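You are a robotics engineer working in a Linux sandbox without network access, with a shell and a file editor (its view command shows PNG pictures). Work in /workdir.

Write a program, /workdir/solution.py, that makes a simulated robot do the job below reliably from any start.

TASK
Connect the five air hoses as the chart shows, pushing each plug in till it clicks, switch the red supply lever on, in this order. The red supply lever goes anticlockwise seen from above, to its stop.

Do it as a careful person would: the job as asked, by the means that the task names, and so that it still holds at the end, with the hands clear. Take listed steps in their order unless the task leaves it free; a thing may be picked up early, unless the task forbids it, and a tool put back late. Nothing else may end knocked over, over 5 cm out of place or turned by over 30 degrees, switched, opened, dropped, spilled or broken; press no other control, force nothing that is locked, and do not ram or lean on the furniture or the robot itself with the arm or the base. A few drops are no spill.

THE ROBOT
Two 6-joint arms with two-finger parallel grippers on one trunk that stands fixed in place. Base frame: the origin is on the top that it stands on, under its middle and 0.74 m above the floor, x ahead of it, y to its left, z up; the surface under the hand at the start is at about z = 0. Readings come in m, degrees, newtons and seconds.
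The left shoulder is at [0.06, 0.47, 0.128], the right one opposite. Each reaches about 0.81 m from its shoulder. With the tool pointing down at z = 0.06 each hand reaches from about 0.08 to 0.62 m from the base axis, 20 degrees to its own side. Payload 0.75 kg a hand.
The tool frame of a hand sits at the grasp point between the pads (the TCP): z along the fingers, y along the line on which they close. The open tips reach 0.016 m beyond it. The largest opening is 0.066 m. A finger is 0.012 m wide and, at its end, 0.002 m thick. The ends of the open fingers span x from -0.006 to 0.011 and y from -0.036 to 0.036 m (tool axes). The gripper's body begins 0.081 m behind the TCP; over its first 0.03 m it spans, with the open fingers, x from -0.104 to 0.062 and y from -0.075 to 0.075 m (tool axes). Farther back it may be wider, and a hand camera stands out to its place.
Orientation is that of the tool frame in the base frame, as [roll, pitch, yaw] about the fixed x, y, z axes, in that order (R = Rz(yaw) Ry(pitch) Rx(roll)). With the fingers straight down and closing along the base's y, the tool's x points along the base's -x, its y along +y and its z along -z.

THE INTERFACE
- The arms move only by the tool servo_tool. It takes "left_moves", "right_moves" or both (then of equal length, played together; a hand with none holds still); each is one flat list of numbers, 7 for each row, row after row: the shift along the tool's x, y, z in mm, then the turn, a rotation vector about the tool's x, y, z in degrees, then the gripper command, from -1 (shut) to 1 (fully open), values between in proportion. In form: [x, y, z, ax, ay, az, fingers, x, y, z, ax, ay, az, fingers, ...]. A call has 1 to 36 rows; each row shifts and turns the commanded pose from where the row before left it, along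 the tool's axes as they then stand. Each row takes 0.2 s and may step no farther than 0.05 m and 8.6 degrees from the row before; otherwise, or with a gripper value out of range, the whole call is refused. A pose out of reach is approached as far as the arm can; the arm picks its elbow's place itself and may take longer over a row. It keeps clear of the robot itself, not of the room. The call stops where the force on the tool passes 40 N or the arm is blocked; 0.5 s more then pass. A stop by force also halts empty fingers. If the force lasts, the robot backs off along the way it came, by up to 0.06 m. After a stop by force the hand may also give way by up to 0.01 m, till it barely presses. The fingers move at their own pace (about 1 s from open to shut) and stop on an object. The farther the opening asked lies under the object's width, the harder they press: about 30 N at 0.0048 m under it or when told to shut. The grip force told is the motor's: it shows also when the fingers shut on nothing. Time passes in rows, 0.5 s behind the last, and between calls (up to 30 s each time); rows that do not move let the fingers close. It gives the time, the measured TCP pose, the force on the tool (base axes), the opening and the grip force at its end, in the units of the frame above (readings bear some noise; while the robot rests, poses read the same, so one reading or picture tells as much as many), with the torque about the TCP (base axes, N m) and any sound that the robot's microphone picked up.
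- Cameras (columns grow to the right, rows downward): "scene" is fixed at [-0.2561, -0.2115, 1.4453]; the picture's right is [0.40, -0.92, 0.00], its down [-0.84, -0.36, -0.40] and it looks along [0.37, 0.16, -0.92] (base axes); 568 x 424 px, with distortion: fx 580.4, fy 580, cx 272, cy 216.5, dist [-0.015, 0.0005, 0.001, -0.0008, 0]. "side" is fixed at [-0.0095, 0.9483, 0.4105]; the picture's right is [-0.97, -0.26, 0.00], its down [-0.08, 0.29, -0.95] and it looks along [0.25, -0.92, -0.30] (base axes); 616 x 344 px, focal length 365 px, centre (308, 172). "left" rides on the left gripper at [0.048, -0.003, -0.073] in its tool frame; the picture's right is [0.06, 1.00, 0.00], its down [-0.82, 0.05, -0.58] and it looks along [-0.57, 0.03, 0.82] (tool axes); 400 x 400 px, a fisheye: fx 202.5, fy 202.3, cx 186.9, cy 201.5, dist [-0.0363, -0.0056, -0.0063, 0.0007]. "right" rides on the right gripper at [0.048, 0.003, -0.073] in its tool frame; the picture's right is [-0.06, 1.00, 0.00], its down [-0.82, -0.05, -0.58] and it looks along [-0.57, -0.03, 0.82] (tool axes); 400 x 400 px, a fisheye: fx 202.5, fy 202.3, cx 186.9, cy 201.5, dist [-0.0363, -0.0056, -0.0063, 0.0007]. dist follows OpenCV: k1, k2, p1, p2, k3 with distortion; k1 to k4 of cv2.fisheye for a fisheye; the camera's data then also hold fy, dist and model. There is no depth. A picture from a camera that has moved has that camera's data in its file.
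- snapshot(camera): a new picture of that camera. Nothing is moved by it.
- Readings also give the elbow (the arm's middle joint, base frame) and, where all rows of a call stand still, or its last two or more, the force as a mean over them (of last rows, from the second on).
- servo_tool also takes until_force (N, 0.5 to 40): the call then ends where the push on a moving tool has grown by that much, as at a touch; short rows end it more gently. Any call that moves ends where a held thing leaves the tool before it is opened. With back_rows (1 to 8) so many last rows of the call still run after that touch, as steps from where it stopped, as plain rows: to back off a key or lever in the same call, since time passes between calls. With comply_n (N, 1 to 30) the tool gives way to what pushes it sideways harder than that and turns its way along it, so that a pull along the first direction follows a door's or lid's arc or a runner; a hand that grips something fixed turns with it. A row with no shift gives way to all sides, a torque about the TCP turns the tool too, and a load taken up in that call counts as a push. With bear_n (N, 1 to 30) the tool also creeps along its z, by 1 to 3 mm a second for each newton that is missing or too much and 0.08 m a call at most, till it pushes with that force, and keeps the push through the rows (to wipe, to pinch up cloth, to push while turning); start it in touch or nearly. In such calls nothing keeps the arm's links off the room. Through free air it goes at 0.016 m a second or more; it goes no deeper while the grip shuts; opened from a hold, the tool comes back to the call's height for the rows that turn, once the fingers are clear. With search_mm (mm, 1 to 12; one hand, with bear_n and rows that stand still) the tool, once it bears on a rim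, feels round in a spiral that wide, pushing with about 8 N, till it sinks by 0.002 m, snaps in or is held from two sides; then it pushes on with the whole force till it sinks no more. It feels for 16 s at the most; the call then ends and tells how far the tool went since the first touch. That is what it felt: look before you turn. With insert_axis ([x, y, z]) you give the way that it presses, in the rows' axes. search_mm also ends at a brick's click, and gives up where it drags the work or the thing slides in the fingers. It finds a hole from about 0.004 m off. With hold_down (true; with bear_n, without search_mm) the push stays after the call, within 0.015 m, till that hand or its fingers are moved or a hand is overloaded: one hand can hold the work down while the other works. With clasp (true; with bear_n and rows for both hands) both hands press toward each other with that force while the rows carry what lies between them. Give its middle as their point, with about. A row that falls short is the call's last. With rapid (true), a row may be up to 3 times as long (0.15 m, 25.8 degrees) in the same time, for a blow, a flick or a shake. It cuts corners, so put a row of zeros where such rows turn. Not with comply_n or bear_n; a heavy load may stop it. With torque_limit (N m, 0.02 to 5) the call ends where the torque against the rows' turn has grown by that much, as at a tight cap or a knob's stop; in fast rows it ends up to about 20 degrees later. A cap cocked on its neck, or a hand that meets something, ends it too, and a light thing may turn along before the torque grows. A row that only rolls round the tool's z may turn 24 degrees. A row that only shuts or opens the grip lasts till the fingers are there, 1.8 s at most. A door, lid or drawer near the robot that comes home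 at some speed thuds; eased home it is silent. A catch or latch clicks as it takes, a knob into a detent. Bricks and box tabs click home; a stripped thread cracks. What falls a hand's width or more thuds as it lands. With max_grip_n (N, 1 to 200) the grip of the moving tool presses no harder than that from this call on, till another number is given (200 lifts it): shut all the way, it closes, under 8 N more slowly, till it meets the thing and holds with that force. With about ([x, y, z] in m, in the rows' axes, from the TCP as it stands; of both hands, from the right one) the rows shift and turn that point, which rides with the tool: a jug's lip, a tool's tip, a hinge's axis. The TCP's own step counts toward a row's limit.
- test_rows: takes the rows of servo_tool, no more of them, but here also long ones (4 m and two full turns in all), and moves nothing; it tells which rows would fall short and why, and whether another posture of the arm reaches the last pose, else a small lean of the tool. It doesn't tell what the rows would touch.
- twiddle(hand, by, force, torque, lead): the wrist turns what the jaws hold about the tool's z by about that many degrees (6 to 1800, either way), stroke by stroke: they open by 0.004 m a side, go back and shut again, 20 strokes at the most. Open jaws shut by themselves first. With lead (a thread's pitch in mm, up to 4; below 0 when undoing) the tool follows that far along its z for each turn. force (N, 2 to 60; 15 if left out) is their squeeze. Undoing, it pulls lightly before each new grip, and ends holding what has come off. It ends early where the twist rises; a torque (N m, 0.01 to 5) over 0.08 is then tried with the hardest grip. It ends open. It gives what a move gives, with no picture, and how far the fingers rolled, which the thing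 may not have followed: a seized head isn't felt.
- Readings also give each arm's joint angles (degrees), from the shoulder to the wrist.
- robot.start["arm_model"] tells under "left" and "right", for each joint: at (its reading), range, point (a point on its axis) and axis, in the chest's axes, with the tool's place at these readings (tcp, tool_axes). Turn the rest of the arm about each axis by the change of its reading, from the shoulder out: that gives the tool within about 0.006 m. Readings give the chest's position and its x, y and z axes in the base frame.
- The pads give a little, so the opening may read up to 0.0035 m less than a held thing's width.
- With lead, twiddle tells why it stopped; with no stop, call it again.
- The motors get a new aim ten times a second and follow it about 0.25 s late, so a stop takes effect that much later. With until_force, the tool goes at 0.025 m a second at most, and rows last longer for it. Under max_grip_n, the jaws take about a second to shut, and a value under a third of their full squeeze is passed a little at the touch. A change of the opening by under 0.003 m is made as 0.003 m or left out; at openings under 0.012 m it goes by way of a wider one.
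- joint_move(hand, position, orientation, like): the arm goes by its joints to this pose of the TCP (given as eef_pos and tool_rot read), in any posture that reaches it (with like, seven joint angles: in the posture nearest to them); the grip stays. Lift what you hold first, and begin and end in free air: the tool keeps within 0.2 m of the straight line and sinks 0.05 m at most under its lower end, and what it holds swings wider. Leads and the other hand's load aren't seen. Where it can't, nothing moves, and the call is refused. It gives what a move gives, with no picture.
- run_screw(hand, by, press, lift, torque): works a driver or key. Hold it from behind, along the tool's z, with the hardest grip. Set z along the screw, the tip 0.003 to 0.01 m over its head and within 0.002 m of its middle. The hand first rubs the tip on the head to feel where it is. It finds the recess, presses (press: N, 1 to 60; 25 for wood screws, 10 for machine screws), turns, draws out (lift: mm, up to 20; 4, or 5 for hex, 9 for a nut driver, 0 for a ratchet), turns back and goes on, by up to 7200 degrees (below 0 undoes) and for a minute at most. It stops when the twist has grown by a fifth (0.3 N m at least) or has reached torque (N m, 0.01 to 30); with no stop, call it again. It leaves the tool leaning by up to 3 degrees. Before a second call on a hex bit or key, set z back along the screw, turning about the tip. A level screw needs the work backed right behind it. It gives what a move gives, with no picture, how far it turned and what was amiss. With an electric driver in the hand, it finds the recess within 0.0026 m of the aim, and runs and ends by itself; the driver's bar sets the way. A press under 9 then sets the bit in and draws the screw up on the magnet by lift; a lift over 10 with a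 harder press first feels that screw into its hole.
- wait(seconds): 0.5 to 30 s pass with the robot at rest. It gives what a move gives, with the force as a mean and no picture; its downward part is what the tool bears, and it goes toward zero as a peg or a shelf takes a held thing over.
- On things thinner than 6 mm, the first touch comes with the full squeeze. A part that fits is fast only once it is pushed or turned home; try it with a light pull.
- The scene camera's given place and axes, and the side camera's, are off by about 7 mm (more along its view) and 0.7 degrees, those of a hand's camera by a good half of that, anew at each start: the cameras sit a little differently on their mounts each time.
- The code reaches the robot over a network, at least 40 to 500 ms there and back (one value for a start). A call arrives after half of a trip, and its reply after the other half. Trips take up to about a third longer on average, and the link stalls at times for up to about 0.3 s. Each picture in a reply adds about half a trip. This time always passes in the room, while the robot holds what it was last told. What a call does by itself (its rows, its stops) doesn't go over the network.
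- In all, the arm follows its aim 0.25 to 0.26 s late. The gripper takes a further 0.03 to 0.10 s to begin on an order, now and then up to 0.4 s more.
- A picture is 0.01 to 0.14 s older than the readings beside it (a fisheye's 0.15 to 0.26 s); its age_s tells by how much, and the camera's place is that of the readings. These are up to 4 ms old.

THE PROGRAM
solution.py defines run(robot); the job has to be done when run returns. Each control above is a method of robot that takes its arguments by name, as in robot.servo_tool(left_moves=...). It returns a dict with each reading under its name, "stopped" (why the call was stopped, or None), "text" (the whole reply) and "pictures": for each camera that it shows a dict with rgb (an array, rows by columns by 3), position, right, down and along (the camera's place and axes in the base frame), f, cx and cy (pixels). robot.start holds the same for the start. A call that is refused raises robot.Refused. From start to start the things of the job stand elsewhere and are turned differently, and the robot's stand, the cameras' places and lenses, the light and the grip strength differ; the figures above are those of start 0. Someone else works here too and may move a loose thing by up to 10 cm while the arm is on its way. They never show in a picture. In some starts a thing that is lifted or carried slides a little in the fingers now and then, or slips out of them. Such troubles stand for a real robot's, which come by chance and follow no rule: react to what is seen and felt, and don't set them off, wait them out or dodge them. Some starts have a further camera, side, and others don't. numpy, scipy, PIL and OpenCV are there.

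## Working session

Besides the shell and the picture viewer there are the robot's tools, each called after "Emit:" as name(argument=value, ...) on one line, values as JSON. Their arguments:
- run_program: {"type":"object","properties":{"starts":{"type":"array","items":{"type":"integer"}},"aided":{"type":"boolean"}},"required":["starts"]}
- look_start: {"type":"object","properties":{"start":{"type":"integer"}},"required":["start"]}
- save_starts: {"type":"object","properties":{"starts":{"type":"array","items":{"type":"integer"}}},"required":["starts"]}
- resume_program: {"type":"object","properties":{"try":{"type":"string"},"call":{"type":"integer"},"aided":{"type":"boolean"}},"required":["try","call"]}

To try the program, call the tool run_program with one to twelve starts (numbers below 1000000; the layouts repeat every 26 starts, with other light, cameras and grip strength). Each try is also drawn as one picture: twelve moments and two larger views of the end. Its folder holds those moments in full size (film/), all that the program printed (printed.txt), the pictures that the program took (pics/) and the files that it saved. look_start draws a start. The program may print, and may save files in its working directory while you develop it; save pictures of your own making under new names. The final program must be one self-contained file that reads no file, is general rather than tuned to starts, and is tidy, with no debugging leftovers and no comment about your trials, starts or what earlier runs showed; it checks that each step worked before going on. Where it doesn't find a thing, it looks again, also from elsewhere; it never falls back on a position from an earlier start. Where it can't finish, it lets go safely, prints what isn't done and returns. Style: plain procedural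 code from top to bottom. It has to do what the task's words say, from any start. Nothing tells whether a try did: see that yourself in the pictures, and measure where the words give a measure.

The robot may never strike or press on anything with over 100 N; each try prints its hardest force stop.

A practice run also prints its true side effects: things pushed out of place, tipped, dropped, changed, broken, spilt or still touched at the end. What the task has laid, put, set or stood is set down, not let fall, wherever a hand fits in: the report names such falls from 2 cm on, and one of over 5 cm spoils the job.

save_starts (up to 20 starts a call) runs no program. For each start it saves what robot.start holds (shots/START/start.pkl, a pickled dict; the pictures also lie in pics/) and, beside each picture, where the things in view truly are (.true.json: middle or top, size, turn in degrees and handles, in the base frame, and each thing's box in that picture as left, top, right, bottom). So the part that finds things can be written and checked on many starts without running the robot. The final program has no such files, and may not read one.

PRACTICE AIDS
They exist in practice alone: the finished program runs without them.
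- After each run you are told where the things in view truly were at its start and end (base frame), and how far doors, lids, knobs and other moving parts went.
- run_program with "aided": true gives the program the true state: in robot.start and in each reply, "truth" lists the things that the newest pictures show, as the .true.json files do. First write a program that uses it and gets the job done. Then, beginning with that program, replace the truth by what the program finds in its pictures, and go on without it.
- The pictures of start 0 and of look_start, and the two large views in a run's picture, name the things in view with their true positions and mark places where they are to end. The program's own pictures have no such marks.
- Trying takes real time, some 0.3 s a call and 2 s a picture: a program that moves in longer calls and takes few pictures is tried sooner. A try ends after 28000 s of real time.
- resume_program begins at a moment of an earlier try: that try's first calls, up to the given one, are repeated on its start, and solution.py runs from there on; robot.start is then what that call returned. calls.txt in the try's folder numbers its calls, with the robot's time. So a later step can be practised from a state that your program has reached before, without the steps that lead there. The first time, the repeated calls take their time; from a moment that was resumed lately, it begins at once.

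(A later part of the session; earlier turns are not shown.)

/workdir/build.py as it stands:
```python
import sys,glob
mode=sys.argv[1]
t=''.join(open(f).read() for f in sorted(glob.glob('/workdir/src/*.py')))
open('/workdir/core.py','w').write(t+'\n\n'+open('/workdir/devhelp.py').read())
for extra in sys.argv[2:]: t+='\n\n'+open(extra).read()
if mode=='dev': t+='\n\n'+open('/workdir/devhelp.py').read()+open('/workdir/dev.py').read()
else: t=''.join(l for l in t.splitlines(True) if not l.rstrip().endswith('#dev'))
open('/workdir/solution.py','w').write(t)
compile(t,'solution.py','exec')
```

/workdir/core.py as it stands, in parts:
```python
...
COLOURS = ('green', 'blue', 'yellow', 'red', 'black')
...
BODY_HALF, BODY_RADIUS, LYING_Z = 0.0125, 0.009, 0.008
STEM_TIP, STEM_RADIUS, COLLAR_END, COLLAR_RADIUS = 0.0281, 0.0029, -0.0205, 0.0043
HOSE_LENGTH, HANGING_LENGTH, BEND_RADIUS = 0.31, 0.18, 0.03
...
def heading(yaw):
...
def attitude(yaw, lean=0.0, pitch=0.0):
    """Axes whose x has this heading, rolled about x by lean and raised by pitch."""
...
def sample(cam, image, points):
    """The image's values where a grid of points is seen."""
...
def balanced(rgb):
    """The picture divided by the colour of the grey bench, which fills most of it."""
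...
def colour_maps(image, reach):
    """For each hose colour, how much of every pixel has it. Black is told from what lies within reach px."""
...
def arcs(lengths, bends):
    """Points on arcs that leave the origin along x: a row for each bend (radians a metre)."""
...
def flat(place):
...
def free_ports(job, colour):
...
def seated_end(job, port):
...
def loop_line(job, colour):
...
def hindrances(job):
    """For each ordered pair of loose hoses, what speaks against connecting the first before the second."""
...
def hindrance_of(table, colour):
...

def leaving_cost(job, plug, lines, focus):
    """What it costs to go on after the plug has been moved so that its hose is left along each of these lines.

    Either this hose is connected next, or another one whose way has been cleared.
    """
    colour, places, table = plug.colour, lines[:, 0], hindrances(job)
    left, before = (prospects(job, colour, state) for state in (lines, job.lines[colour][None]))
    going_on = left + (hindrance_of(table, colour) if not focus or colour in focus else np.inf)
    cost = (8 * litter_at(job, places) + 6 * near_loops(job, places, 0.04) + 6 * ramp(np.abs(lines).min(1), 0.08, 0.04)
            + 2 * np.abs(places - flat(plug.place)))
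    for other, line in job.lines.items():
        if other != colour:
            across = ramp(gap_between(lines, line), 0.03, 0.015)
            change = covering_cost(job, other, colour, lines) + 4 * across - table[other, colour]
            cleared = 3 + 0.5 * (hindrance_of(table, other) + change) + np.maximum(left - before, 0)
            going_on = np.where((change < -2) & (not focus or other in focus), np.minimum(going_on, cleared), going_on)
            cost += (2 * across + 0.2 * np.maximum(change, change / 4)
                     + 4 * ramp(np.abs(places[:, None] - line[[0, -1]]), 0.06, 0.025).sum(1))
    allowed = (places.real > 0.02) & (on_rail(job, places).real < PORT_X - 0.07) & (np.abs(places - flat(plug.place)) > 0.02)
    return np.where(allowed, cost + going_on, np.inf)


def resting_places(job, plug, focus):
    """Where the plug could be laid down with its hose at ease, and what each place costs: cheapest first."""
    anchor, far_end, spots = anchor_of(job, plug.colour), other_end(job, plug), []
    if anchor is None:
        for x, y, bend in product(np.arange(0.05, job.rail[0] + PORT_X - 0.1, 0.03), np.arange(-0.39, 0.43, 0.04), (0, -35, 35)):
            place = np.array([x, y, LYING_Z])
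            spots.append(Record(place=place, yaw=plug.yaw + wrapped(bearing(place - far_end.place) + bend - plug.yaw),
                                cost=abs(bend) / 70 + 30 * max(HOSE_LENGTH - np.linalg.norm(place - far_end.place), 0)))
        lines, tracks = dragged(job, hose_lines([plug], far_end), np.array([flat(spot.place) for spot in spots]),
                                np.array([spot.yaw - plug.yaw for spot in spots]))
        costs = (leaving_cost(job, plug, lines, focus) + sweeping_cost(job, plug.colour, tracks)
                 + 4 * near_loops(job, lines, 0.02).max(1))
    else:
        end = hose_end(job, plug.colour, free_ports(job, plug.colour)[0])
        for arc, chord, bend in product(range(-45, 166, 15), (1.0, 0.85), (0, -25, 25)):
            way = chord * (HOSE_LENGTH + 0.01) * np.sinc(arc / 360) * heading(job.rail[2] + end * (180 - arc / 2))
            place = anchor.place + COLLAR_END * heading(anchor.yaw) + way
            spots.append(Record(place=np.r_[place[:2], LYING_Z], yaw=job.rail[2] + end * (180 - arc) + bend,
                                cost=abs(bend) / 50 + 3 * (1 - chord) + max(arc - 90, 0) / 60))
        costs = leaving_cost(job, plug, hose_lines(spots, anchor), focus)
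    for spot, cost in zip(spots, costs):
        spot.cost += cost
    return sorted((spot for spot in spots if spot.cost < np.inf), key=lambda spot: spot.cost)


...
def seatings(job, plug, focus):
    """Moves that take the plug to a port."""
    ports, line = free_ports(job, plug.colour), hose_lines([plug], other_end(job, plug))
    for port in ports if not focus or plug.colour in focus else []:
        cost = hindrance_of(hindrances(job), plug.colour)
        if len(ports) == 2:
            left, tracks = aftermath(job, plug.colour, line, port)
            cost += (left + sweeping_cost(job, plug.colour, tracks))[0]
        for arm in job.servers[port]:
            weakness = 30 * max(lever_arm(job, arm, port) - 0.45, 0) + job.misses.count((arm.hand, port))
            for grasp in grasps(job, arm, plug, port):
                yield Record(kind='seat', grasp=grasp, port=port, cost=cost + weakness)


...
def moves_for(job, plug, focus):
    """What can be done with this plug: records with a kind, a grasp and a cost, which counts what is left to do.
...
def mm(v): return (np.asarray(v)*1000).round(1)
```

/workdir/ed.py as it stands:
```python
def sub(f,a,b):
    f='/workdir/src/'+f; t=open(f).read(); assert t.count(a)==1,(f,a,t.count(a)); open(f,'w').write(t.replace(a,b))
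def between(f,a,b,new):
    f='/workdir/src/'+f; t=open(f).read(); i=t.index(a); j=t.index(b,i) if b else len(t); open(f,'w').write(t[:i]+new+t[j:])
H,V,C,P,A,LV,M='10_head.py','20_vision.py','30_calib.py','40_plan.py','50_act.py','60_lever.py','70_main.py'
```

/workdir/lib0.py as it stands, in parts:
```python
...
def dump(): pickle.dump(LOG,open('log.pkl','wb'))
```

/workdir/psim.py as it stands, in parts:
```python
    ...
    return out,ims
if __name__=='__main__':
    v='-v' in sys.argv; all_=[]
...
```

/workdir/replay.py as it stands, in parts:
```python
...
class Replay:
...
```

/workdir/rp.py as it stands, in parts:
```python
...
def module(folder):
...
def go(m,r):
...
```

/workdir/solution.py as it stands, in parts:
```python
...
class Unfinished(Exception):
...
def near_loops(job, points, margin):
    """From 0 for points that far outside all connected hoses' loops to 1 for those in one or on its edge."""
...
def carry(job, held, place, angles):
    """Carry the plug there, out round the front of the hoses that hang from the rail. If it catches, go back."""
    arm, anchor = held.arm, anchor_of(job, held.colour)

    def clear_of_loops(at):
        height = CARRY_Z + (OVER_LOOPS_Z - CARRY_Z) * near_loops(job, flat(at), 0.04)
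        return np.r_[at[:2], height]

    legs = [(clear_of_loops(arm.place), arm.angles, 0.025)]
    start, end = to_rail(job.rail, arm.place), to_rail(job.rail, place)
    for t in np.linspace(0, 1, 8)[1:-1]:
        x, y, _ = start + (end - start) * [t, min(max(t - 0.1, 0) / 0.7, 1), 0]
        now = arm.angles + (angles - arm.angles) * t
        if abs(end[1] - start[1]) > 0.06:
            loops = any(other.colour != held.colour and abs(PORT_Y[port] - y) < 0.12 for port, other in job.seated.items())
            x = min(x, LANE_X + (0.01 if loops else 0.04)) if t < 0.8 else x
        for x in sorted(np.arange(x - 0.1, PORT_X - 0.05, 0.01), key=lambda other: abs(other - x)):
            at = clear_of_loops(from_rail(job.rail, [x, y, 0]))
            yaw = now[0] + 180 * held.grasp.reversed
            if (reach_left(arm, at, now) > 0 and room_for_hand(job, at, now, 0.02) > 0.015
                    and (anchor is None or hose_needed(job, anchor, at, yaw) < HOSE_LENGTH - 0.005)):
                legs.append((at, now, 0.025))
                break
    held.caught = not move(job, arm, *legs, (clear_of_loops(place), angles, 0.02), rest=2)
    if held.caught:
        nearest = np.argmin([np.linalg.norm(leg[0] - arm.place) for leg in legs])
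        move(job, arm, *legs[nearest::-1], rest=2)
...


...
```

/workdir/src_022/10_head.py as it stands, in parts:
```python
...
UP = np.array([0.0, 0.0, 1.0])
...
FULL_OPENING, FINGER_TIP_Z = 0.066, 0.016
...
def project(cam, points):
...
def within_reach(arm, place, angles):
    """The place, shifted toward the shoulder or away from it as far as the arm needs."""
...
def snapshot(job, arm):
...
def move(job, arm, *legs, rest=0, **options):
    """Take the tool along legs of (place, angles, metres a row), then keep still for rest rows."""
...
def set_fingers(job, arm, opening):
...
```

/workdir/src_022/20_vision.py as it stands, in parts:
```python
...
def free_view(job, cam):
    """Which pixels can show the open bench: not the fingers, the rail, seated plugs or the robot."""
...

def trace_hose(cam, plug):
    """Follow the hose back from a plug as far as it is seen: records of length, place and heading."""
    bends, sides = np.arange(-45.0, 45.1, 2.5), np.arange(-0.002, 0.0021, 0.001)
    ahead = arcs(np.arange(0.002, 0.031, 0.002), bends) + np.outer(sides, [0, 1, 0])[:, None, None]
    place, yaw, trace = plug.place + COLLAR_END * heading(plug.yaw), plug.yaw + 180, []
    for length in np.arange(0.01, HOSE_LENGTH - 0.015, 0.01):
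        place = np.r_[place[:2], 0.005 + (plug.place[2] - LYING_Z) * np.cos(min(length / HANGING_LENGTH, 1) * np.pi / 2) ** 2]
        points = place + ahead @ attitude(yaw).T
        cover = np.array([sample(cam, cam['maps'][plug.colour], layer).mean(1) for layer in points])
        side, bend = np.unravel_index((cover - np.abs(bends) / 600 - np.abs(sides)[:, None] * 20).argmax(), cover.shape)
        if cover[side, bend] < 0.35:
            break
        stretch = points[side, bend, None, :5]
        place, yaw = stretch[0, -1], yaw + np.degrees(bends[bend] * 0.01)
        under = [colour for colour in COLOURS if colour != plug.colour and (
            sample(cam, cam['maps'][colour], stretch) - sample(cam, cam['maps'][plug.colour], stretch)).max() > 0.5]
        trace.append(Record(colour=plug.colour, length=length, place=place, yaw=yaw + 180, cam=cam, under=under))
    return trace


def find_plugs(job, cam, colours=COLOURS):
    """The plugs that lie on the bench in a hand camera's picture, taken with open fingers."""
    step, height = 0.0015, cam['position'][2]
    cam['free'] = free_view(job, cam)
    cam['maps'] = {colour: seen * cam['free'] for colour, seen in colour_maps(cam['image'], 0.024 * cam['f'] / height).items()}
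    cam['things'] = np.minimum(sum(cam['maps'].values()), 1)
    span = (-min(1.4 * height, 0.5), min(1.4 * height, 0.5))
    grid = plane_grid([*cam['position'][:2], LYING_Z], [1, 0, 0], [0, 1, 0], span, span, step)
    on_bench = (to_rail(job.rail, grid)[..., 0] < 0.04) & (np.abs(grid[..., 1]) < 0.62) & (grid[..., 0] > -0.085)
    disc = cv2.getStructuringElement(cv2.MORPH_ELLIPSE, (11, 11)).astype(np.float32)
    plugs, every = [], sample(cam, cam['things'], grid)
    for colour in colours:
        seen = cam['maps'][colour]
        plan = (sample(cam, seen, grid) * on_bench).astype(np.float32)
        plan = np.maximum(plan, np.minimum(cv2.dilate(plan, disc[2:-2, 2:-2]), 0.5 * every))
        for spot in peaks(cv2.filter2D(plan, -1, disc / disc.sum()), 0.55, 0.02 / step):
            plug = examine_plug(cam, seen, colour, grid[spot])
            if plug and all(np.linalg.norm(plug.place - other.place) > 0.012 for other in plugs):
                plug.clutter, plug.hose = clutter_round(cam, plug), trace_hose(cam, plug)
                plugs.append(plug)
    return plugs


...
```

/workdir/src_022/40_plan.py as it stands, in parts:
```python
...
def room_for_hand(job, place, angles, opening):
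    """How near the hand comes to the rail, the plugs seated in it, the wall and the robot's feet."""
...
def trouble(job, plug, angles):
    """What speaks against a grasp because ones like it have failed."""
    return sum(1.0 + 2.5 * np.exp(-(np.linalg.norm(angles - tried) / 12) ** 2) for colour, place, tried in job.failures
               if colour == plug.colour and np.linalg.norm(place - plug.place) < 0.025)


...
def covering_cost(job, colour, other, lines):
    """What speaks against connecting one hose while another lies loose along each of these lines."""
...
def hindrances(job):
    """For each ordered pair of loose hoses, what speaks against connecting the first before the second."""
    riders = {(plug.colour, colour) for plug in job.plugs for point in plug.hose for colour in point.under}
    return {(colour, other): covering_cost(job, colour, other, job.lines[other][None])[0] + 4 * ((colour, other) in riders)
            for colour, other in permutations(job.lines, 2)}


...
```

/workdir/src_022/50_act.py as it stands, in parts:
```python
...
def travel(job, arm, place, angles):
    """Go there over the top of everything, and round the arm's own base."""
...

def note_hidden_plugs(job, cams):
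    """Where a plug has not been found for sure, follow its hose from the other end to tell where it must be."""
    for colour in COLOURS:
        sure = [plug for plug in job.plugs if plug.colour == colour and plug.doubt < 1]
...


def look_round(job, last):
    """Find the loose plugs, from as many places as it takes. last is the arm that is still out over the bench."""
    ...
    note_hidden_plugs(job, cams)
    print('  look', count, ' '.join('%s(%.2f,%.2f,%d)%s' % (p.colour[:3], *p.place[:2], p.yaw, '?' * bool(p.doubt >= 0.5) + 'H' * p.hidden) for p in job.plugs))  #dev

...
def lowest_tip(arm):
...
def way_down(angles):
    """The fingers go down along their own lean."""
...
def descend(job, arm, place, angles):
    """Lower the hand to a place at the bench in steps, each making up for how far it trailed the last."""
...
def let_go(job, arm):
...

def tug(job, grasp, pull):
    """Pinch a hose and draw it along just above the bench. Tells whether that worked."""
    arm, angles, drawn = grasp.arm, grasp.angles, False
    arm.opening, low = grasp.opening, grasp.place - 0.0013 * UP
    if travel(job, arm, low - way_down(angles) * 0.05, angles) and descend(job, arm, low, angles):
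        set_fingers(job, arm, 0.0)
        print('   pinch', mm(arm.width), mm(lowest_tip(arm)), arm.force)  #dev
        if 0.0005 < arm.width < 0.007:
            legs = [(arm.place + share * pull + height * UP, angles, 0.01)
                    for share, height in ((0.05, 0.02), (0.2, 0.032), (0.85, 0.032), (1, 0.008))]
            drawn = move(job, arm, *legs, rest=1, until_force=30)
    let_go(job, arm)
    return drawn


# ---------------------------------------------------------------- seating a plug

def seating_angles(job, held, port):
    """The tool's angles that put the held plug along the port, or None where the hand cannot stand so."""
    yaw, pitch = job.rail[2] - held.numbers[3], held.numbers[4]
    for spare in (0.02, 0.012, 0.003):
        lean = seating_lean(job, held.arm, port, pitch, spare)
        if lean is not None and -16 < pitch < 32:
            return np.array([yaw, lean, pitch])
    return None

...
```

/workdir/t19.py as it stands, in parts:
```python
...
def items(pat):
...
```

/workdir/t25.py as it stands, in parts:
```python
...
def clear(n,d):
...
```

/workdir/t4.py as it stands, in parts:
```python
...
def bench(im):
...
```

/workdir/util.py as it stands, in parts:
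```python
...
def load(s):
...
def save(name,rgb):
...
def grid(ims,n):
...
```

View /workdir/v/a.png

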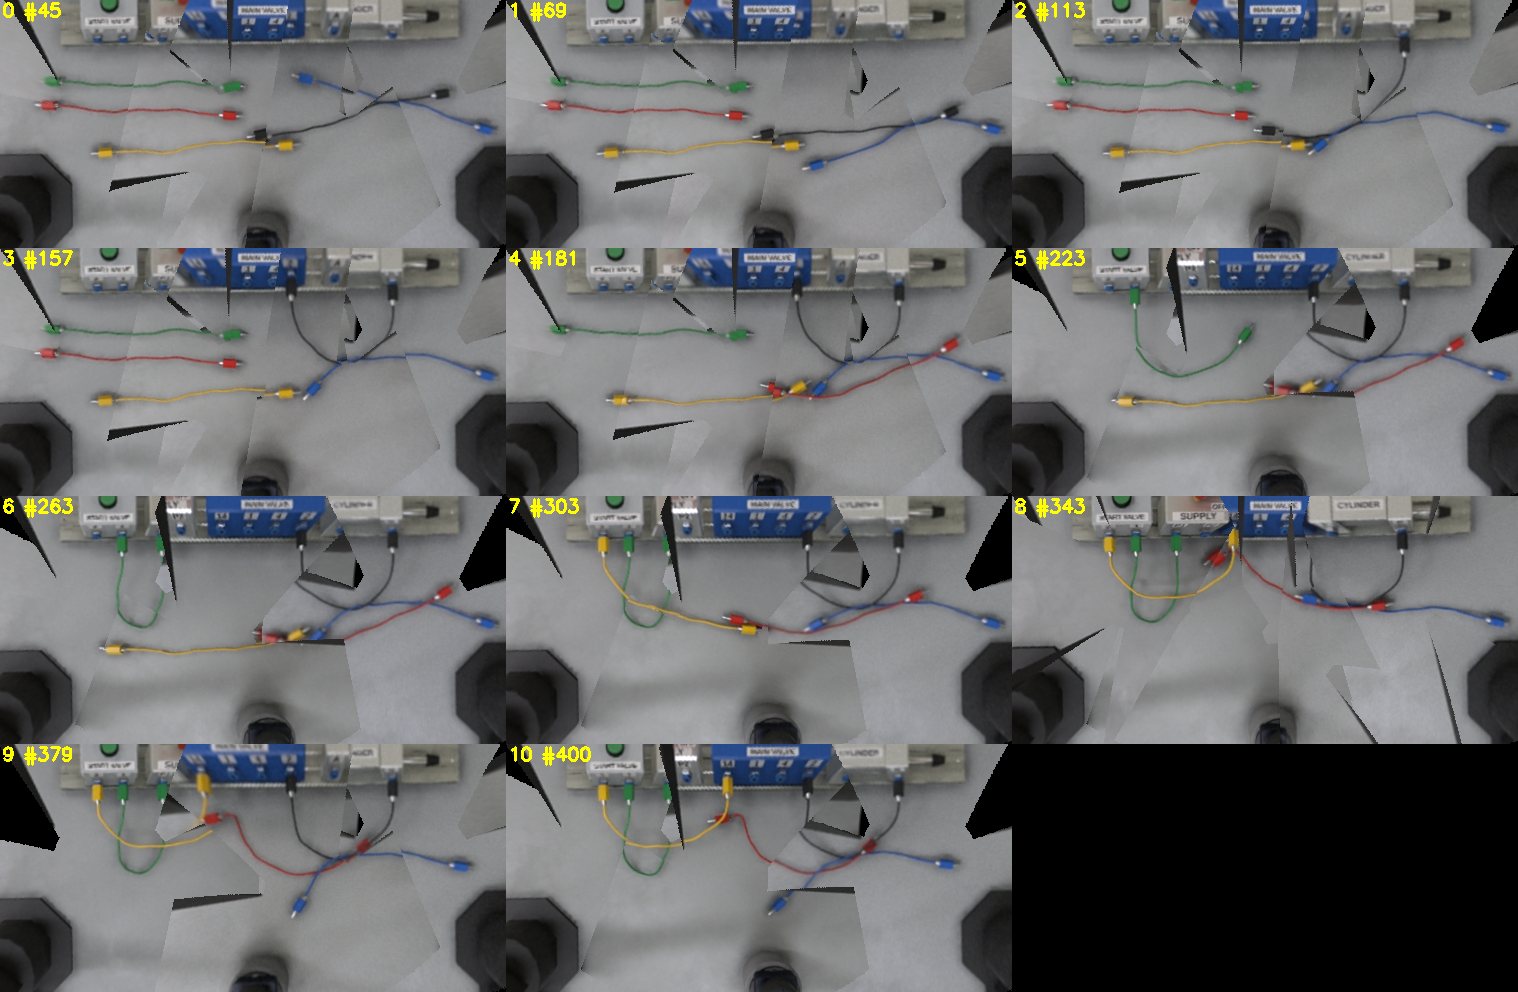

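```bash
cd /workdir; cat > e.py <<'EOF'
from ed import *
sub(P,'''def leaving_cost(job, plug, lines, focus):''','''def winding_cost(job, plug, places):
    """What speaks against carrying the plug to each place: crossing a hose that lies on its own winds it round that."""
    cost = np.zeros(len(places))
    for rider in {colour for point in plug.hose for colour in point.under}:
        line = job.lines[rider] if rider in job.lines else loop_line(job, rider)
        local = (line - flat(plug.place)) / (places - flat(plug.place) + 1e-9)[:, None]
        first, link = local[:, :-1], np.diff(local)
        meets = (first - link * first.imag / (link.imag + 1e-9)).real
        cost += 10 * ((first.imag * (first + link).imag < 0) & (meets > 0) & (meets < 1)).any(1)
    return cost


def leaving_cost(job, plug, lines, focus):''')
sub(P,'''    for spot, cost in zip(spots, costs):
        spot.cost += cost''','''    for spot, cost in zip(spots, costs + winding_cost(job, plug, np.array([flat(spot.place) for spot in spots]))):
        spot.cost += cost''')
sub(P,'''        cost = hindrance_of(hindrances(job), plug.colour)
        if len(ports) == 2:''','''        goal = np.array([flat(seated_end(job, port).place)])
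        cost = hindrance_of(hindrances(job), plug.colour) + winding_cost(job, plug, goal)[0]
        if len(ports) == 2:''')
EOF
python3 e.py; python3 build.py dev; cat > t58.py <<'EOF'
# which of the moves made would be flagged as winding, and what would be done instead
from rp import *
import core,copy
for f in sys.argv[1:]:
    m=module(f); r=Replay(f); orig=m.make_move; n=[0]; E=sys.stderr
    def hook(job,mv):
        if mv.kind!='tug':
            goal=mv.spot.place if mv.kind=='shift' else core.seated_end(job,mv.port).place
            c=core.winding_cost(job,mv.plug,np.array([core.flat(goal)]))[0]
            if c:
                begun=list({p.colour for p in job.plugs if len(core.free_ports(job,p.colour))==1})
                al=sorted([x for p in job.plugs for x in core.moves_for(job,p,begun)],key=lambda x:x.cost)[:2]
                d=lambda x:'%s %s %s->%s %.1f'%(x.kind,x.plug.colour,x.plug.place[:2].round(2),x.port if x.kind=='seat' else x.spot.place[:2].round(2) if x.kind=='shift' else x.pull[:2].round(2),x.cost)
                print(f,n[0],d(mv),{(c,round(p.length,2)) for p in mv.plug.hose for c in p.under},'| now',*map(d,al),file=E)
        n[0]+=1
        return orig(job,mv)
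    m.make_move=hook; go(m,r)
EOF
(python3 t58.py 023_start40 023_start29 023_start49 023_start50 022_start8 > h1.txt 2>&1 &) ; python3 t58.py 022_start12 022_start18 022_start19 022_start22 023_start26 > h2.txt 2>&1; cat h1.txt h2.txt | sed 's/np.float64//g' | cut -c1-260
```

```text
(no output)
```

```bash
cd /workdir; sleep 100; cat h1.txt h2.txt | cut -c1-250; cat > t59.py <<'EOF'
from rp import *
import core,copy
f=sys.argv[1]; m=module(f); r=Replay(f); orig=m.make_move; n=[0]; E=sys.stderr
def hook(job,mv):
    for p in job.plugs: print(p.colour,p.place[:2].round(2),len(p.hose),[(round(float(q.length),2),q.under) for q in p.hose if q.under],p is mv.plug,file=E)
    raise End('')
m.make_move=hook; go(m,r)
EOF
python3 t59.py 023_start40
```

```text
022_start8 14 seat yellow [0.18 0.07]->4 12.2 {('blue', np.float64(0.02)), ('blue', np.float64(0.01))} | now shift yellow [0.18 0.07]->[0.12 0.1 ] 18.8 shift yellow [0.18 0.07]->[0.12 0.1 ] 18.8yellow [ 0.18 -0.05] 29 [] False
red [0.23 0.06] 29 [] False
black [ 0.19 -0.  ] 24 [] False
green [0.29 0.05] 15 [] False
black [ 0.26 -0.35] 29 [] False
yellow [0.16 0.3 ] 29 [] False
blue [ 0.19 -0.43] 15 [] False
red [0.26 0.41] 29 [] False
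green [0.31 0.4 ] 0 [] False
blue [ 0.3  -0.09] 6 [] True
```

```bash
cd /workdir; cat > t60.py <<'EOF'
# keep the sightings of the first looks of runs
from rp import *
import glob,os
os.makedirs('looks',exist_ok=True)
for f in sys.argv[1:]:
    m=module(f); r=Replay(f); orig=m.next_move; on=m.note_plugs; cams=[]; out=[]
    def np_(job,cam):
        k=len(job.sightings); on(job,cam)
        cams.append(({k:v for k,v in cam.items() if k in('rgb','position','right','down','along','f','fy','cx','cy','dist','model','hand')}|{'free':cam['free']>0.5},
                     [(p.colour,p.place,p.yaw,p.sharpness,p.doubt) for p in job.sightings[k:]]))
    m.note_plugs=np_
    def hook(job):
        out.append((list(cams),[(p.colour,p.place,p.yaw) for p in job.plugs],job.rail,list(job.seated))); cams.clear()
        if len(out)>=3: raise End('')
        return orig(job)
    m.next_move=hook; go(m,r); pickle.dump(out,open(f'looks/{f}.pkl','wb'))
EOF
(python3 t60.py $(cd runs; ls -d 022_*) > h1.txt 2>&1 &) ; time python3 t60.py $(cd runs; ls -d 023_*) > h2.txt 2>&1; sleep 5; ls looks | wc -l; du -sh looks
```

```text
17
136M	looks
real	6m21.025s
user	6m14.559s
sys	0m2.178s
```

```bash
cd /workdir; cat > t61.py <<'EOF'
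from util import *
import core,pickle,glob,sys
from core import *
def prep(c):
    cam=dict(c); cam['image']=balanced(cam['rgb']); cam['free']=c['free'].astype(np.float32); h=cam['position'][2]
    cam['maps']={k:s*cam['free'] for k,s in colour_maps(cam['image'],0.024*cam['f']/h).items()}; cam['things']=np.minimum(sum(cam['maps'].values()),1); return cam
def new_trace(cam, plug):
    bends, sides = np.arange(-45.0, 45.1, 2.5), np.arange(-0.002, 0.0021, 0.001)
    ahead = arcs(np.arange(0.002, 0.031, 0.002), bends) + np.outer(sides, [0, 1, 0])[:, None, None]
    place, yaw, trace = plug.place + COLLAR_END * heading(plug.yaw), plug.yaw + 180, []
    own = cam['maps'][plug.colour]
    seen = np.maximum(own, 0.45 * cam['things'])
    for length in np.arange(0.01, HOSE_LENGTH - 0.015, 0.01):
        place = np.r_[place[:2], 0.005 + (plug.place[2] - LYING_Z) * np.cos(min(length / HANGING_LENGTH, 1) * np.pi / 2) ** 2]
        points = place + ahead @ attitude(yaw).T
        cover = np.array([sample(cam, seen, layer).mean(1) for layer in points])
        side, bend = np.unravel_index((cover - np.abs(bends) / 600 - np.abs(sides)[:, None] * 20).argmax(), cover.shape)
        if cover[side, bend] < 0.3 or sample(cam, own, points[side, bend, None]).mean() < 0.06:
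            break
        stretch = points[side, bend, None, :5]
        place, yaw = stretch[0, -1], yaw + np.degrees(bends[bend] * 0.01)
        under = [colour for colour in COLOURS if colour != plug.colour and (
            sample(cam, cam['maps'][colour], stretch) - sample(cam, own, stretch)).max() > 0.3]
        trace.append(Record(colour=plug.colour, length=length, place=place, yaw=yaw + 180, cam=cam, under=under))
    return trace
if __name__=='__main__':
  for f in sorted(glob.glob('looks/*.pkl')):
    cams,plugs,rail,seated=pickle.load(open(f,'rb'))[0]; C=[(prep(c),s) for c,s in cams]; s=f[6:-4]
    for tr in (trace_hose,new_trace):
        tot=0; R={}
        for col,place,yaw in plugs:
            T=[tr(cam,Record(colour=c,place=p,yaw=y)) for cam,S in C for c,p,y,_,_ in S if c==col and np.linalg.norm(p-place)<0.015] or [[]]
            t=max(T,key=len); tot+=len(t)
            for q in t:
                for u in q.under: R.setdefault(u[:3]+'>'+col[:3],[]).append(round(q.length*100))
        s+=' | %d %s'%(tot,' '.join('%s%s'%(k,str(v).replace(' ','')) for k,v in R.items()))
    print(s)
EOF
python3 t61.py
```

```text
022_start12 | 250  | 251 
022_start18 | 278 red>yel[12,13,19] | 280 red>yel[13,19]
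022_start19 | 253 blu>bla[15,16,16,17] yel>red[12,19,20] | 257 blu>bla[15,16,16,17] yel>red[12,19,20]
022_start20 | 242  | 243 
022_start21 | 155  | 195 bla>red[10]
022_start22 | 193 yel>red[8] | 211 yel>red[7,8,9,23,24]
022_start8 | 257  | 267 red>gre[20,21] bla>gre[21]
022_start9 | 222 yel>red[6,7] | 234 yel>red[6,7,26,27,28,29]
023_start26 | 228 blu>bla[16,17] | 247 blu>bla[15,16,15,16]
023_start27 | 220  | 223 
023_start28 | 225  | 226 
023_start29 | 285 yel>bla[1,2,29] | 290 yel>bla[1,2,3,29]
023_start33 | 223  | 226 
023_start40 | 210  | 228 bla>blu[13,14,16,17,18]
023_start49 | 264  | 265 
023_start50 | 226 yel>red[13] | 260 red>yel[11,12,13,19,20,21] yel>red[13,12,13]
023_start51 | 258  | 288 bla>blu[23,24,8]
```

```bash
cd /workdir; cat > t62.py <<'EOF'
from t61 import *
ims=[]
for f,a,b in [('022_start21','red','black'),('022_start8','green','red'),('023_start50','red','yellow'),('023_start51','blue','black'),('023_start40','blue','black'),('022_start22','red','yellow'),('022_start9','red','yellow'),('022_start18','yellow','red')]:
    cams,plugs,rail,seated=pickle.load(open(f'looks/{f}.pkl','rb'))[0]; C=[(prep(c),s) for c,s in cams]; n=0
    for col,place,yaw in plugs:
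        if col!=a: continue
        t=max([new_trace(cam,Record(colour=c,place=p,yaw=y)) for cam,S in C for c,p,y,_,_ in S if c==col and np.linalg.norm(p-place)<0.015] or [[]],key=len)
        U=[q for q in t if q.under]
        if U and not n:
            n=1; cam=t[0].cam; u,v=project(cam,U[len(U)//2].place).astype(int); im=np.pad(cam['rgb'],((50,50),(50,50),(0,0)))[v:v+100,u:u+100]; im=cv2.resize(im,None,fx=3,fy=3,interpolation=cv2.INTER_CUBIC)
            for q in t: cv2.circle(im,tuple(((project(cam,q.place)-[u-50,v-50]+.5)*3).astype(int).tolist()),1,(255,0,255) if q.under else (255,255,255),-1)
            cv2.putText(im,f[9:]+' '+a,(2,14),0,.5,(255,255,0)); ims.append(im)
save('a',grid(ims,4))
EOF
python3 t62.py
```

```text
(no output)
```

View /workdir/v/a.png

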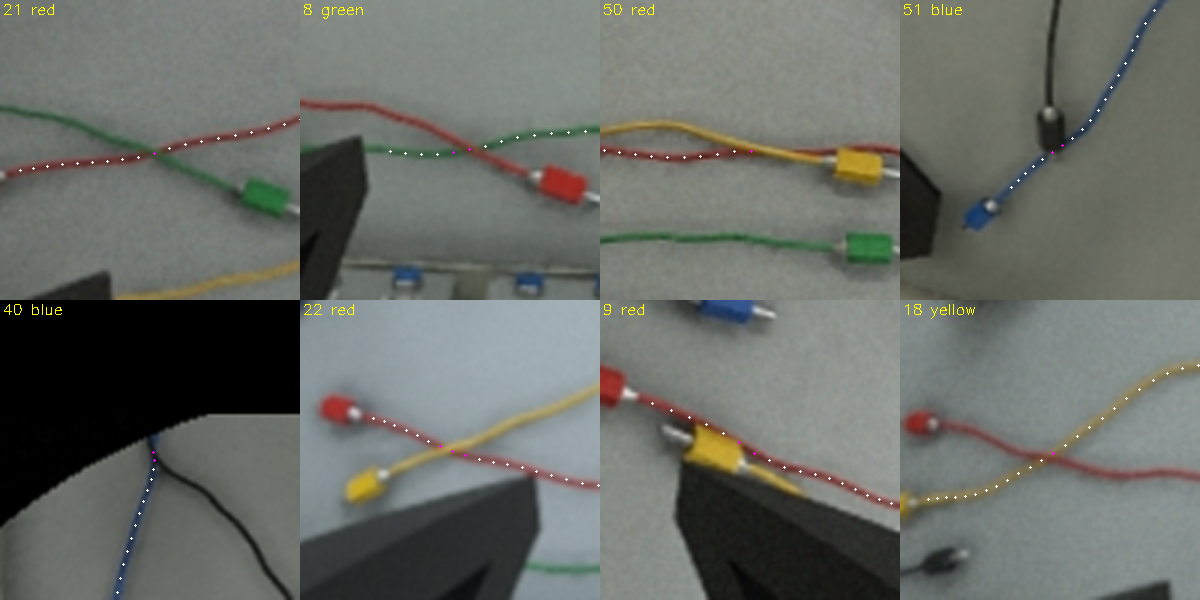

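```bash
cd /workdir; sed -i 's/.max() > 0.3\]/.max() > TH]/; s/^def prep/TH=float(sys.argv[1]) if sys.argv[1:] else 0.5\ndef prep/; s/for tr in (trace_hose,new_trace)/for tr in (new_trace,)/' t61.py; python3 t61.py 0.5 > h1.txt & python3 t61.py 0.4 > h2.txt; wait; paste h1.txt <(cut -d'|' -f2 h2.txt)
```

```text
022_start12 | 251 	 251 
022_start18 | 280 red>yel[13,19]	 280 red>yel[13,19]
022_start19 | 257 blu>bla[15,16,16,17] yel>red[12,19,20]	 257 blu>bla[15,16,16,17] yel>red[12,19,20]
022_start20 | 243 	 243 
022_start21 | 195 	 195 
022_start22 | 211 yel>red[8,23,24]	 211 yel>red[8,9,23,24]
022_start8 | 267 red>gre[20]	 267 red>gre[20,21]
022_start9 | 234 yel>red[6,7,26,27,28,29]	 234 yel>red[6,7,26,27,28,29]
023_start26 | 247 blu>bla[15,16,15,16]	 247 blu>bla[15,16,15,16]
023_start27 | 223 	 223 
023_start28 | 226 	 226 
023_start29 | 290 yel>bla[1,2,29]	 290 yel>bla[1,2,29]
023_start33 | 226 	 226 
023_start40 | 228 bla>blu[13,14,16,17,18]	 228 bla>blu[13,14,16,17,18]
023_start49 | 265 	 265 
023_start50 | 260 red>yel[11,12,13,19,20,21] yel>red[13,12,13]	 260 red>yel[11,12,13,19,20,21] yel>red[13,12,13]
023_start51 | 288 bla>blu[23,24,8]	 288 bla>blu[23,24,8]
```

```bash
cd /workdir; sed -i "s/^for f,a,b in .*/for f,a,b in [('023_start50','yellow',0),('023_start50','red',0),('023_start26','black',0),('022_start19','black',0)]:/; s/if U and not n/if U/" t62.py; python3 t62.py 0.5
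```

```text
(no output)
```

View /workdir/v/a.png

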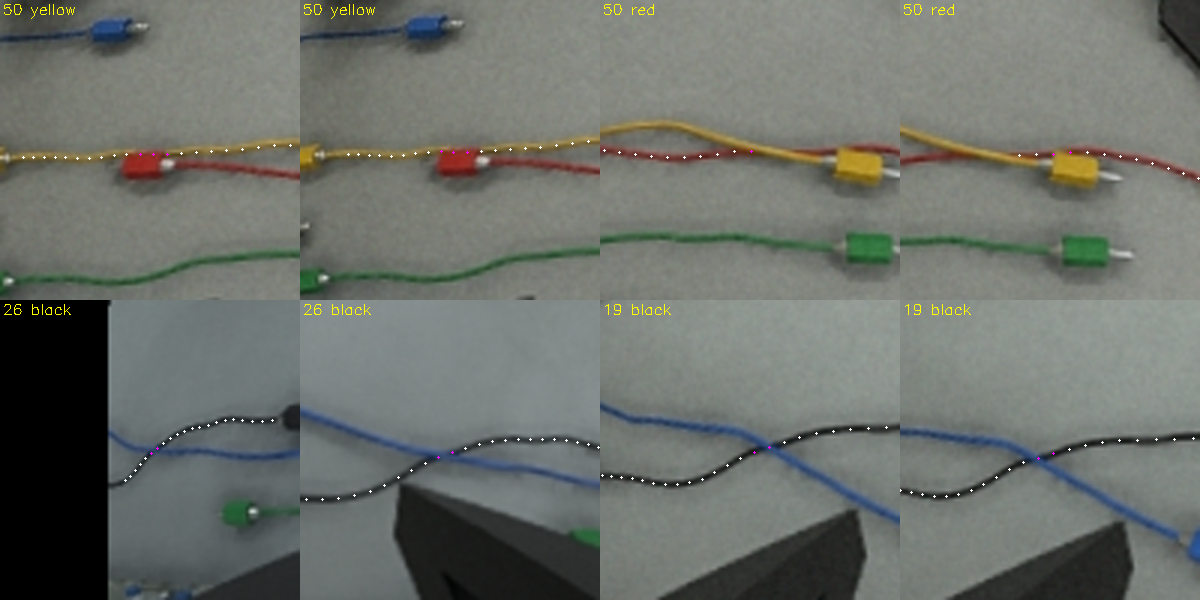

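```bash
cd /workdir; cat > e.py <<'EOF'
from ed import *
between(V,'def trace_hose(cam, plug):','def find_plugs(','''def trace_hose(cam, plug):
    """Follow the hose back from a plug, also under other hoses: records of length, place, heading and what covers it."""
    bends, sides = np.arange(-45.0, 45.1, 2.5), np.arange(-0.002, 0.0021, 0.001)
    ahead = arcs(np.arange(0.002, 0.031, 0.002), bends) + np.outer(sides, [0, 1, 0])[:, None, None]
    straying = np.abs(bends) / 600 + np.abs(sides)[:, None] * 20
    place, yaw, trace = plug.place + COLLAR_END * heading(plug.yaw), plug.yaw + 180, []
    own = cam['maps'][plug.colour]
    seen = np.maximum(own, 0.45 * cam['things'])
    for length in np.arange(0.01, HOSE_LENGTH - 0.015, 0.01):
        hanging = (plug.place[2] - LYING_Z) * np.cos(min(length / HANGING_LENGTH, 1) * np.pi / 2) ** 2
        points = np.r_[place[:2], 0.005 + hanging] + ahead @ attitude(yaw).T
        cover = np.array([sample(cam, seen, layer).mean(1) for layer in points])
        side, bend = np.unravel_index((cover - straying).argmax(), cover.shape)
        if cover[side, bend] < 0.3 or sample(cam, own, points[side, bend, None]).mean() < 0.06:
            break
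        stretch = points[side, bend, None, :5]
        place, yaw = stretch[0, -1], yaw + np.degrees(bends[bend] * 0.01)
        under = [colour for colour in COLOURS
                 if (sample(cam, cam['maps'][colour], stretch) - sample(cam, own, stretch)).max() > 0.45]
        trace.append(Record(colour=plug.colour, length=length, place=place, yaw=yaw + 180, cam=cam, under=under))
    return trace


def note_colours(job, cam):
    """Add to a hand camera's picture, taken with open fingers, where the open bench shows each colour."""
    cam['free'] = free_view(job, cam)
    maps = colour_maps(cam['image'], 0.024 * cam['f'] / cam['position'][2])
    cam['maps'] = {colour: seen * cam['free'] for colour, seen in maps.items()}
    cam['things'] = np.minimum(sum(cam['maps'].values()), 1)


def hose_offset(job, cam, point):
    """How far a hose lies to the side of where this point of it was taken to be; None where it is not seen."""
    note_colours(job, cam)
    offsets = np.outer(np.arange(-0.025, 0.0251, 0.001), heading(point.yaw + 90))
    stretch = point.place + np.outer(np.arange(-0.006, 0.0061, 0.001), heading(point.yaw))
    cover = np.convolve(sample(cam, cam['maps'][point.colour], stretch + offsets[:, None]).mean(1), np.ones(5) / 5, 'same')
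    best = (cover - 8 * np.linalg.norm(offsets, axis=1)).argmax()
    hose_offset.note = cover[best]  #dev
    return offsets[best] if cover[best] > 0.25 else None


''')
sub(V,'''    step, height = 0.0015, cam['position'][2]
    cam['free'] = free_view(job, cam)
    cam['maps'] = {colour: seen * cam['free'] for colour, seen in colour_maps(cam['image'], 0.024 * cam['f'] / height).items()}
    cam['things'] = np.minimum(sum(cam['maps'].values()), 1)
''','''    note_colours(job, cam)
    step, height = 0.0015, cam['position'][2]
''')
sub(P,'''    for rider in {colour for point in plug.hose for colour in point.under}:
''','''    for rider in [rider for colour, rider in job.riders if colour == plug.colour]:
''')
sub(P,'''    riders = {(plug.colour, colour) for plug in job.plugs for point in plug.hose for colour in point.under}
    return {(colour, other): covering_cost(job, colour, other, job.lines[other][None])[0] + 4 * ((colour, other) in riders)
            for colour, other in permutations(job.lines, 2)}''','''    return {(colour, other): covering_cost(job, colour, other, job.lines[other][None])[0]
            + 4 * ((colour, other) in job.riders) for colour, other in permutations(job.lines, 2)}''')
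sub(P,'''    return sum(1.0 + 2.5 * np.exp(''','''    return sum(1.8 + 2.5 * np.exp(''')
sub(A,'''def look_round(job, last):''','''def note_riders(job):
    """Pairs of colours of which the second lies across the first. A plug that only hides a hose does not count."""
    job.riders = {(plug.colour, colour) for plug in job.plugs for point in plug.hose for colour in point.under
                  if all(np.linalg.norm(point.place - other.place) > 0.025 for other in job.plugs if other.colour == colour)}


def look_round(job, last):''')
sub(A,'''    note_hidden_plugs(job, cams)
''','''    note_hidden_plugs(job, cams)
    note_riders(job)
''')
sub(A,'''for p in job.plugs))  #dev''','''for p in job.plugs), job.riders or '')  #dev''')
between(A,'def tug(job, grasp, pull):','# ---------------------------------------------------------------- seating a plug','''def tug(job, grasp, pull):
    """Pinch a hose and draw it along just above the bench. Tells whether that worked."""
    arm, angles, drawn = grasp.arm, grasp.angles, False
    above, arm.opening = -way_down(angles) * 0.05, FULL_OPENING
    if room_for_hand(job, grasp.place + above, angles, FULL_OPENING) < 0.012:
        travel(job, arm, within_reach(arm, np.r_[grasp.place[:2], 0.125], angles), angles)
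    else:
        travel(job, arm, grasp.place + above, angles)
    offset = hose_offset(job, snapshot(job, arm), grasp.plug)
    print('   hose', None if offset is None else mm(offset), hose_offset.note)  #dev
    if offset is None or room_for_hand(job, grasp.place + offset, angles, grasp.opening) < 0.002:
        return False
    arm.opening, low = grasp.opening, grasp.place + offset - 0.0013 * UP
    if travel(job, arm, low + above, angles) and descend(job, arm, low, angles):
        set_fingers(job, arm, 0.0)
        print('   pinch', mm(arm.width), mm(lowest_tip(arm)), arm.force)  #dev
        if 0.0005 < arm.width < 0.007:
            legs = [(arm.place + share * pull + height * UP, angles, 0.01)
                    for share, height in ((0.05, 0.02), (0.2, 0.032), (0.85, 0.032), (1, 0.008))]
            drawn = move(job, arm, *legs, rest=1, until_force=30)
    let_go(job, arm)
    return drawn


''')
EOF
python3 e.py; python3 build.py dev; grep -n "job=\|Record(" psim.py | head; cat ed.py | head -20
```

```text
8:    job=Record(arms={h:make_arm(st,h) for h in HANDS},rail=np.array([piv[0],piv[1],0]),wiring=dict(green=(1,2),blue=(3,5),yellow=(0,4),red=(6,8),black=(7,9)),seated={},plugs=[],failures=[],misses=[],shifts=[],snags=[],phantoms=[],litter=np.zeros(bench_grid(0,LITTER_STEP).shape[:2]))
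25:            p=Record(colour=c,place=np.array([ln[0].real,ln[0].imag,LYING_Z]),yaw=float(end_yaw(ln)),doubt=0,hose=[],line=ln)
59:            job.seated[m.port]=Record(colour=c)
def sub(f,a,b):
    f='/workdir/src/'+f; t=open(f).read(); assert t.count(a)==1,(f,a,t.count(a)); open(f,'w').write(t.replace(a,b))
def between(f,a,b,new):
    f='/workdir/src/'+f; t=open(f).read(); i=t.index(a); j=t.index(b,i) if b else len(t); open(f,'w').write(t[:i]+new+t[j:])
H,V,C,P,A,LV,M='10_head.py','20_vision.py','30_calib.py','40_plan.py','50_act.py','60_lever.py','70_main.py'
```

```bash
cd /workdir; python3 story.py 023_start29 14 23 2>&1 | tail -3
```

```text
(no output)
```

View /workdir/v/a.png

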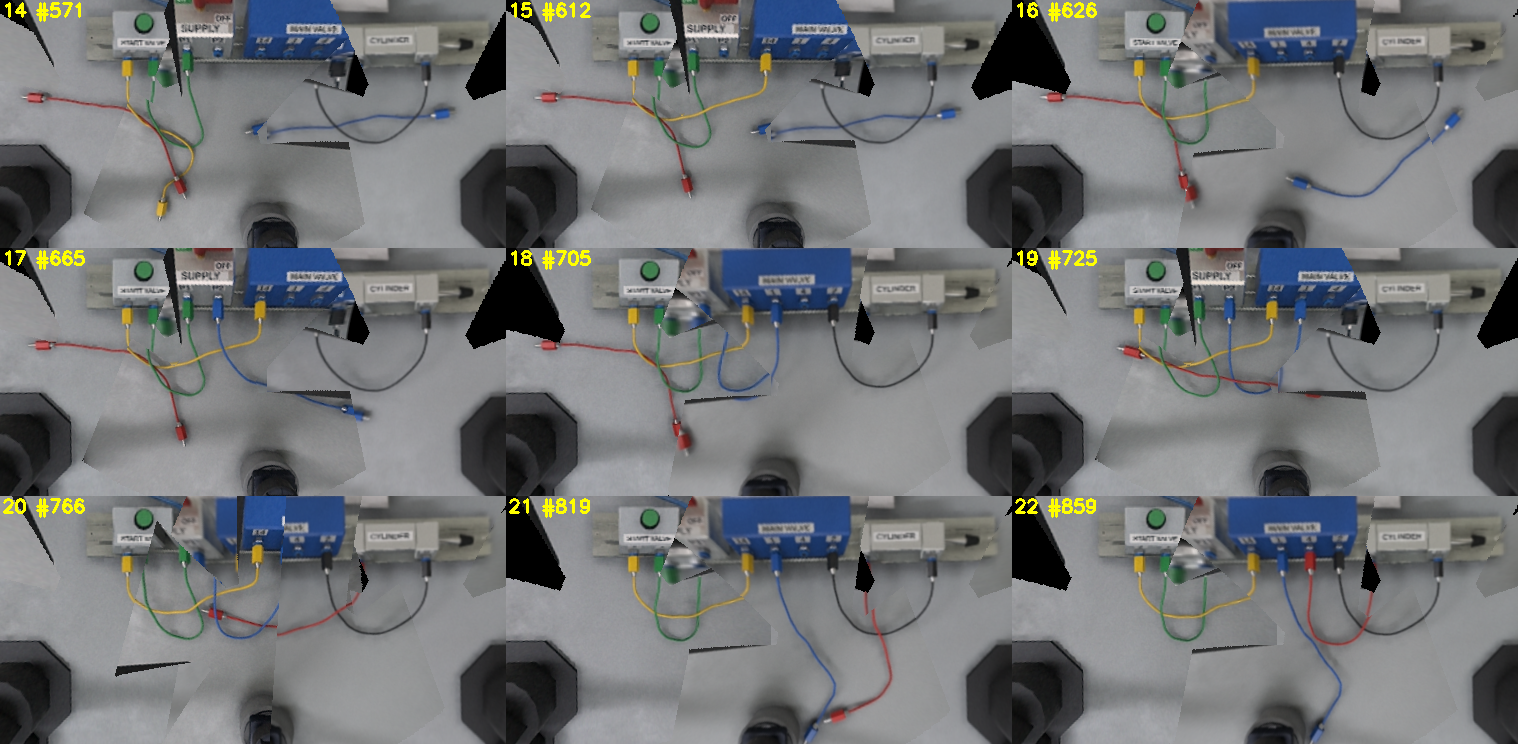

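```bash
cd /workdir; cat > e.py <<'EOF'
from ed import *
sub(A,'''    held.caught = not move(job, arm, *legs, (clear_of_loops(place), angles, 0.02), rest=2)
''','''    wary = near_loops(job, flat(legs[0][0]), 0.02) > 0 and all(colour != held.colour for colour, _ in job.snags)
    options = dict(until_force=30) if wary else {}
    held.caught = not move(job, arm, *legs, (clear_of_loops(place), angles, 0.02), rest=2, **options)
''')
EOF
python3 e.py; sed -i 's/snags=\[\],phantoms/snags=[],riders=set(),phantoms/' psim.py; python3 build.py final; awk 'length>120{print FILENAME":"FNR": "length}' solution.py | wc -l; for f in src/*.py; do grep -v '#dev$' $f >/dev/null; awk -v f=$(basename $f) 'length>120 && !/#dev$/{print f":"FNR":"$0}' $f; done; python3 -m pyflakes solution.py 2>&1 | head
```

```text
23
20_vision.py:71:    grid = plane_grid(from_rail(rail, [CHART_FOOT_X, 0, 0]), -axes[:, 0], -axes[:, 1], (-0.38, -0.04), (-0.2, 0.6), step)
20_vision.py:134:    solids += [port_place(job.rail, port) + corners(((-0.032, -0.012, -0.01), (0, 0.012, 0.01))) @ attitude(job.rail[2]).T
20_vision.py:217:                          method='Nelder-Mead', options=dict(initial_simplex=np.vstack([np.zeros(count), np.eye(count)]),
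20_vision.py:237:    """Follow the hose back from a plug, also under other hoses: records of length, place, heading and what covers it."""
20_vision.py:272:    cover = np.convolve(sample(cam, cam['maps'][point.colour], stretch + offsets[:, None]).mean(1), np.ones(5) / 5, 'same')
20_vision.py:322:    visible, filled = sample(cam, cam['free'], place + 1.3 * box @ attitude(yaw).T).mean(), sample(cam, seen, body).mean()
20_vision.py:328:    return Record(colour=colour, place=place, yaw=wrapped(yaw + (180 if before > behind + 0.2 else 0)), close=None, hidden=False,
20_vision.py:330:                  doubt=max(0.3 - abs(behind - before), 0) * 2.5 + max(0.85 - visible, 0) * 2 + max(0.6 - filled, 0) * 2,
40_plan.py:87:        for cost, skew, lean, pitch, opening in sorted(ways) if abs(yaw - bearing(plug.place - arm.shoulder)) < 200 else []:
40_plan.py:316:    allowed = (places.real > 0.02) & (on_rail(job, places).real < PORT_X - 0.07) & (np.abs(places - flat(plug.place)) > 0.02)
40_plan.py:324:        for x, y, bend in product(np.arange(0.05, job.rail[0] + PORT_X - 0.1, 0.03), np.arange(-0.39, 0.43, 0.04), (0, -35, 35)):
50_act.py:13:        (near, first), (far, last) = ((np.hypot(*(at - arm.shoulder)[:2]), bearing(at - arm.shoulder)) for at in (start, end))
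50_act.py:72:                colour=colour, place=np.r_[place[:2], LYING_Z], yaw=wrapped(hose[0].yaw), hose=hose, doubt=1, hidden=True)]
50_act.py:78:                  if all(np.linalg.norm(point.place - other.place) > 0.025 for other in job.plugs if other.colour == colour)}
50_act.py:89:        if count >= 3 and sum(plug.doubt < (0.5 if count < 7 else 1) for plug in job.plugs) == len(PORT_Y) - len(job.seated):
50_act.py:160:    return (place + (FINGER_ENDS + np.sign(FINGER_ENDS) * [0, max(arm.width / 2 - BODY_RADIUS, 0), 0]) @ axes.T)[:, 2].min()
50_act.py:235:            loops = any(other.colour != held.colour and abs(PORT_Y[port] - y) < 0.12 for port, other in job.seated.items())
60_lever.py:11:    handle = plane_grid([0, 0, LEVER_Z + 0.003], [1, 0, 0], [0, 1, 0], (0.018, LEVER_LENGTH - 0.002), (-0.004, 0.0045), 0.001)
60_lever.py:13:    cover = np.array([sample(cam, red, from_rail(job.rail, handle @ attitude(angle - 90).T)).mean() for angle in angles])
60_lever.py:21:        travel(job, arm, within_reach(arm, from_rail(job.rail, [-0.03 - back, aside - 0.012, CRUISE_Z]), angles), angles)
60_lever.py:47:        strokes = [(now, 0.003) for now in np.arange(angle, 90, 15)] + [(90, past) for past in np.arange(0.005, 0.031, 0.005)]
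70_main.py:30:    job = Record(robot=robot, arms={hand: make_arm(robot.start, hand) for hand in HANDS}, heard='', popped=False, rail=None,
70_main.py:31:                 wiring=None, views=[], marks=[], seated={}, plugs=[], phantoms=[], failures=[], misses=[], shifts=[], snags=[])
python3.13: No module named pyflakes
```

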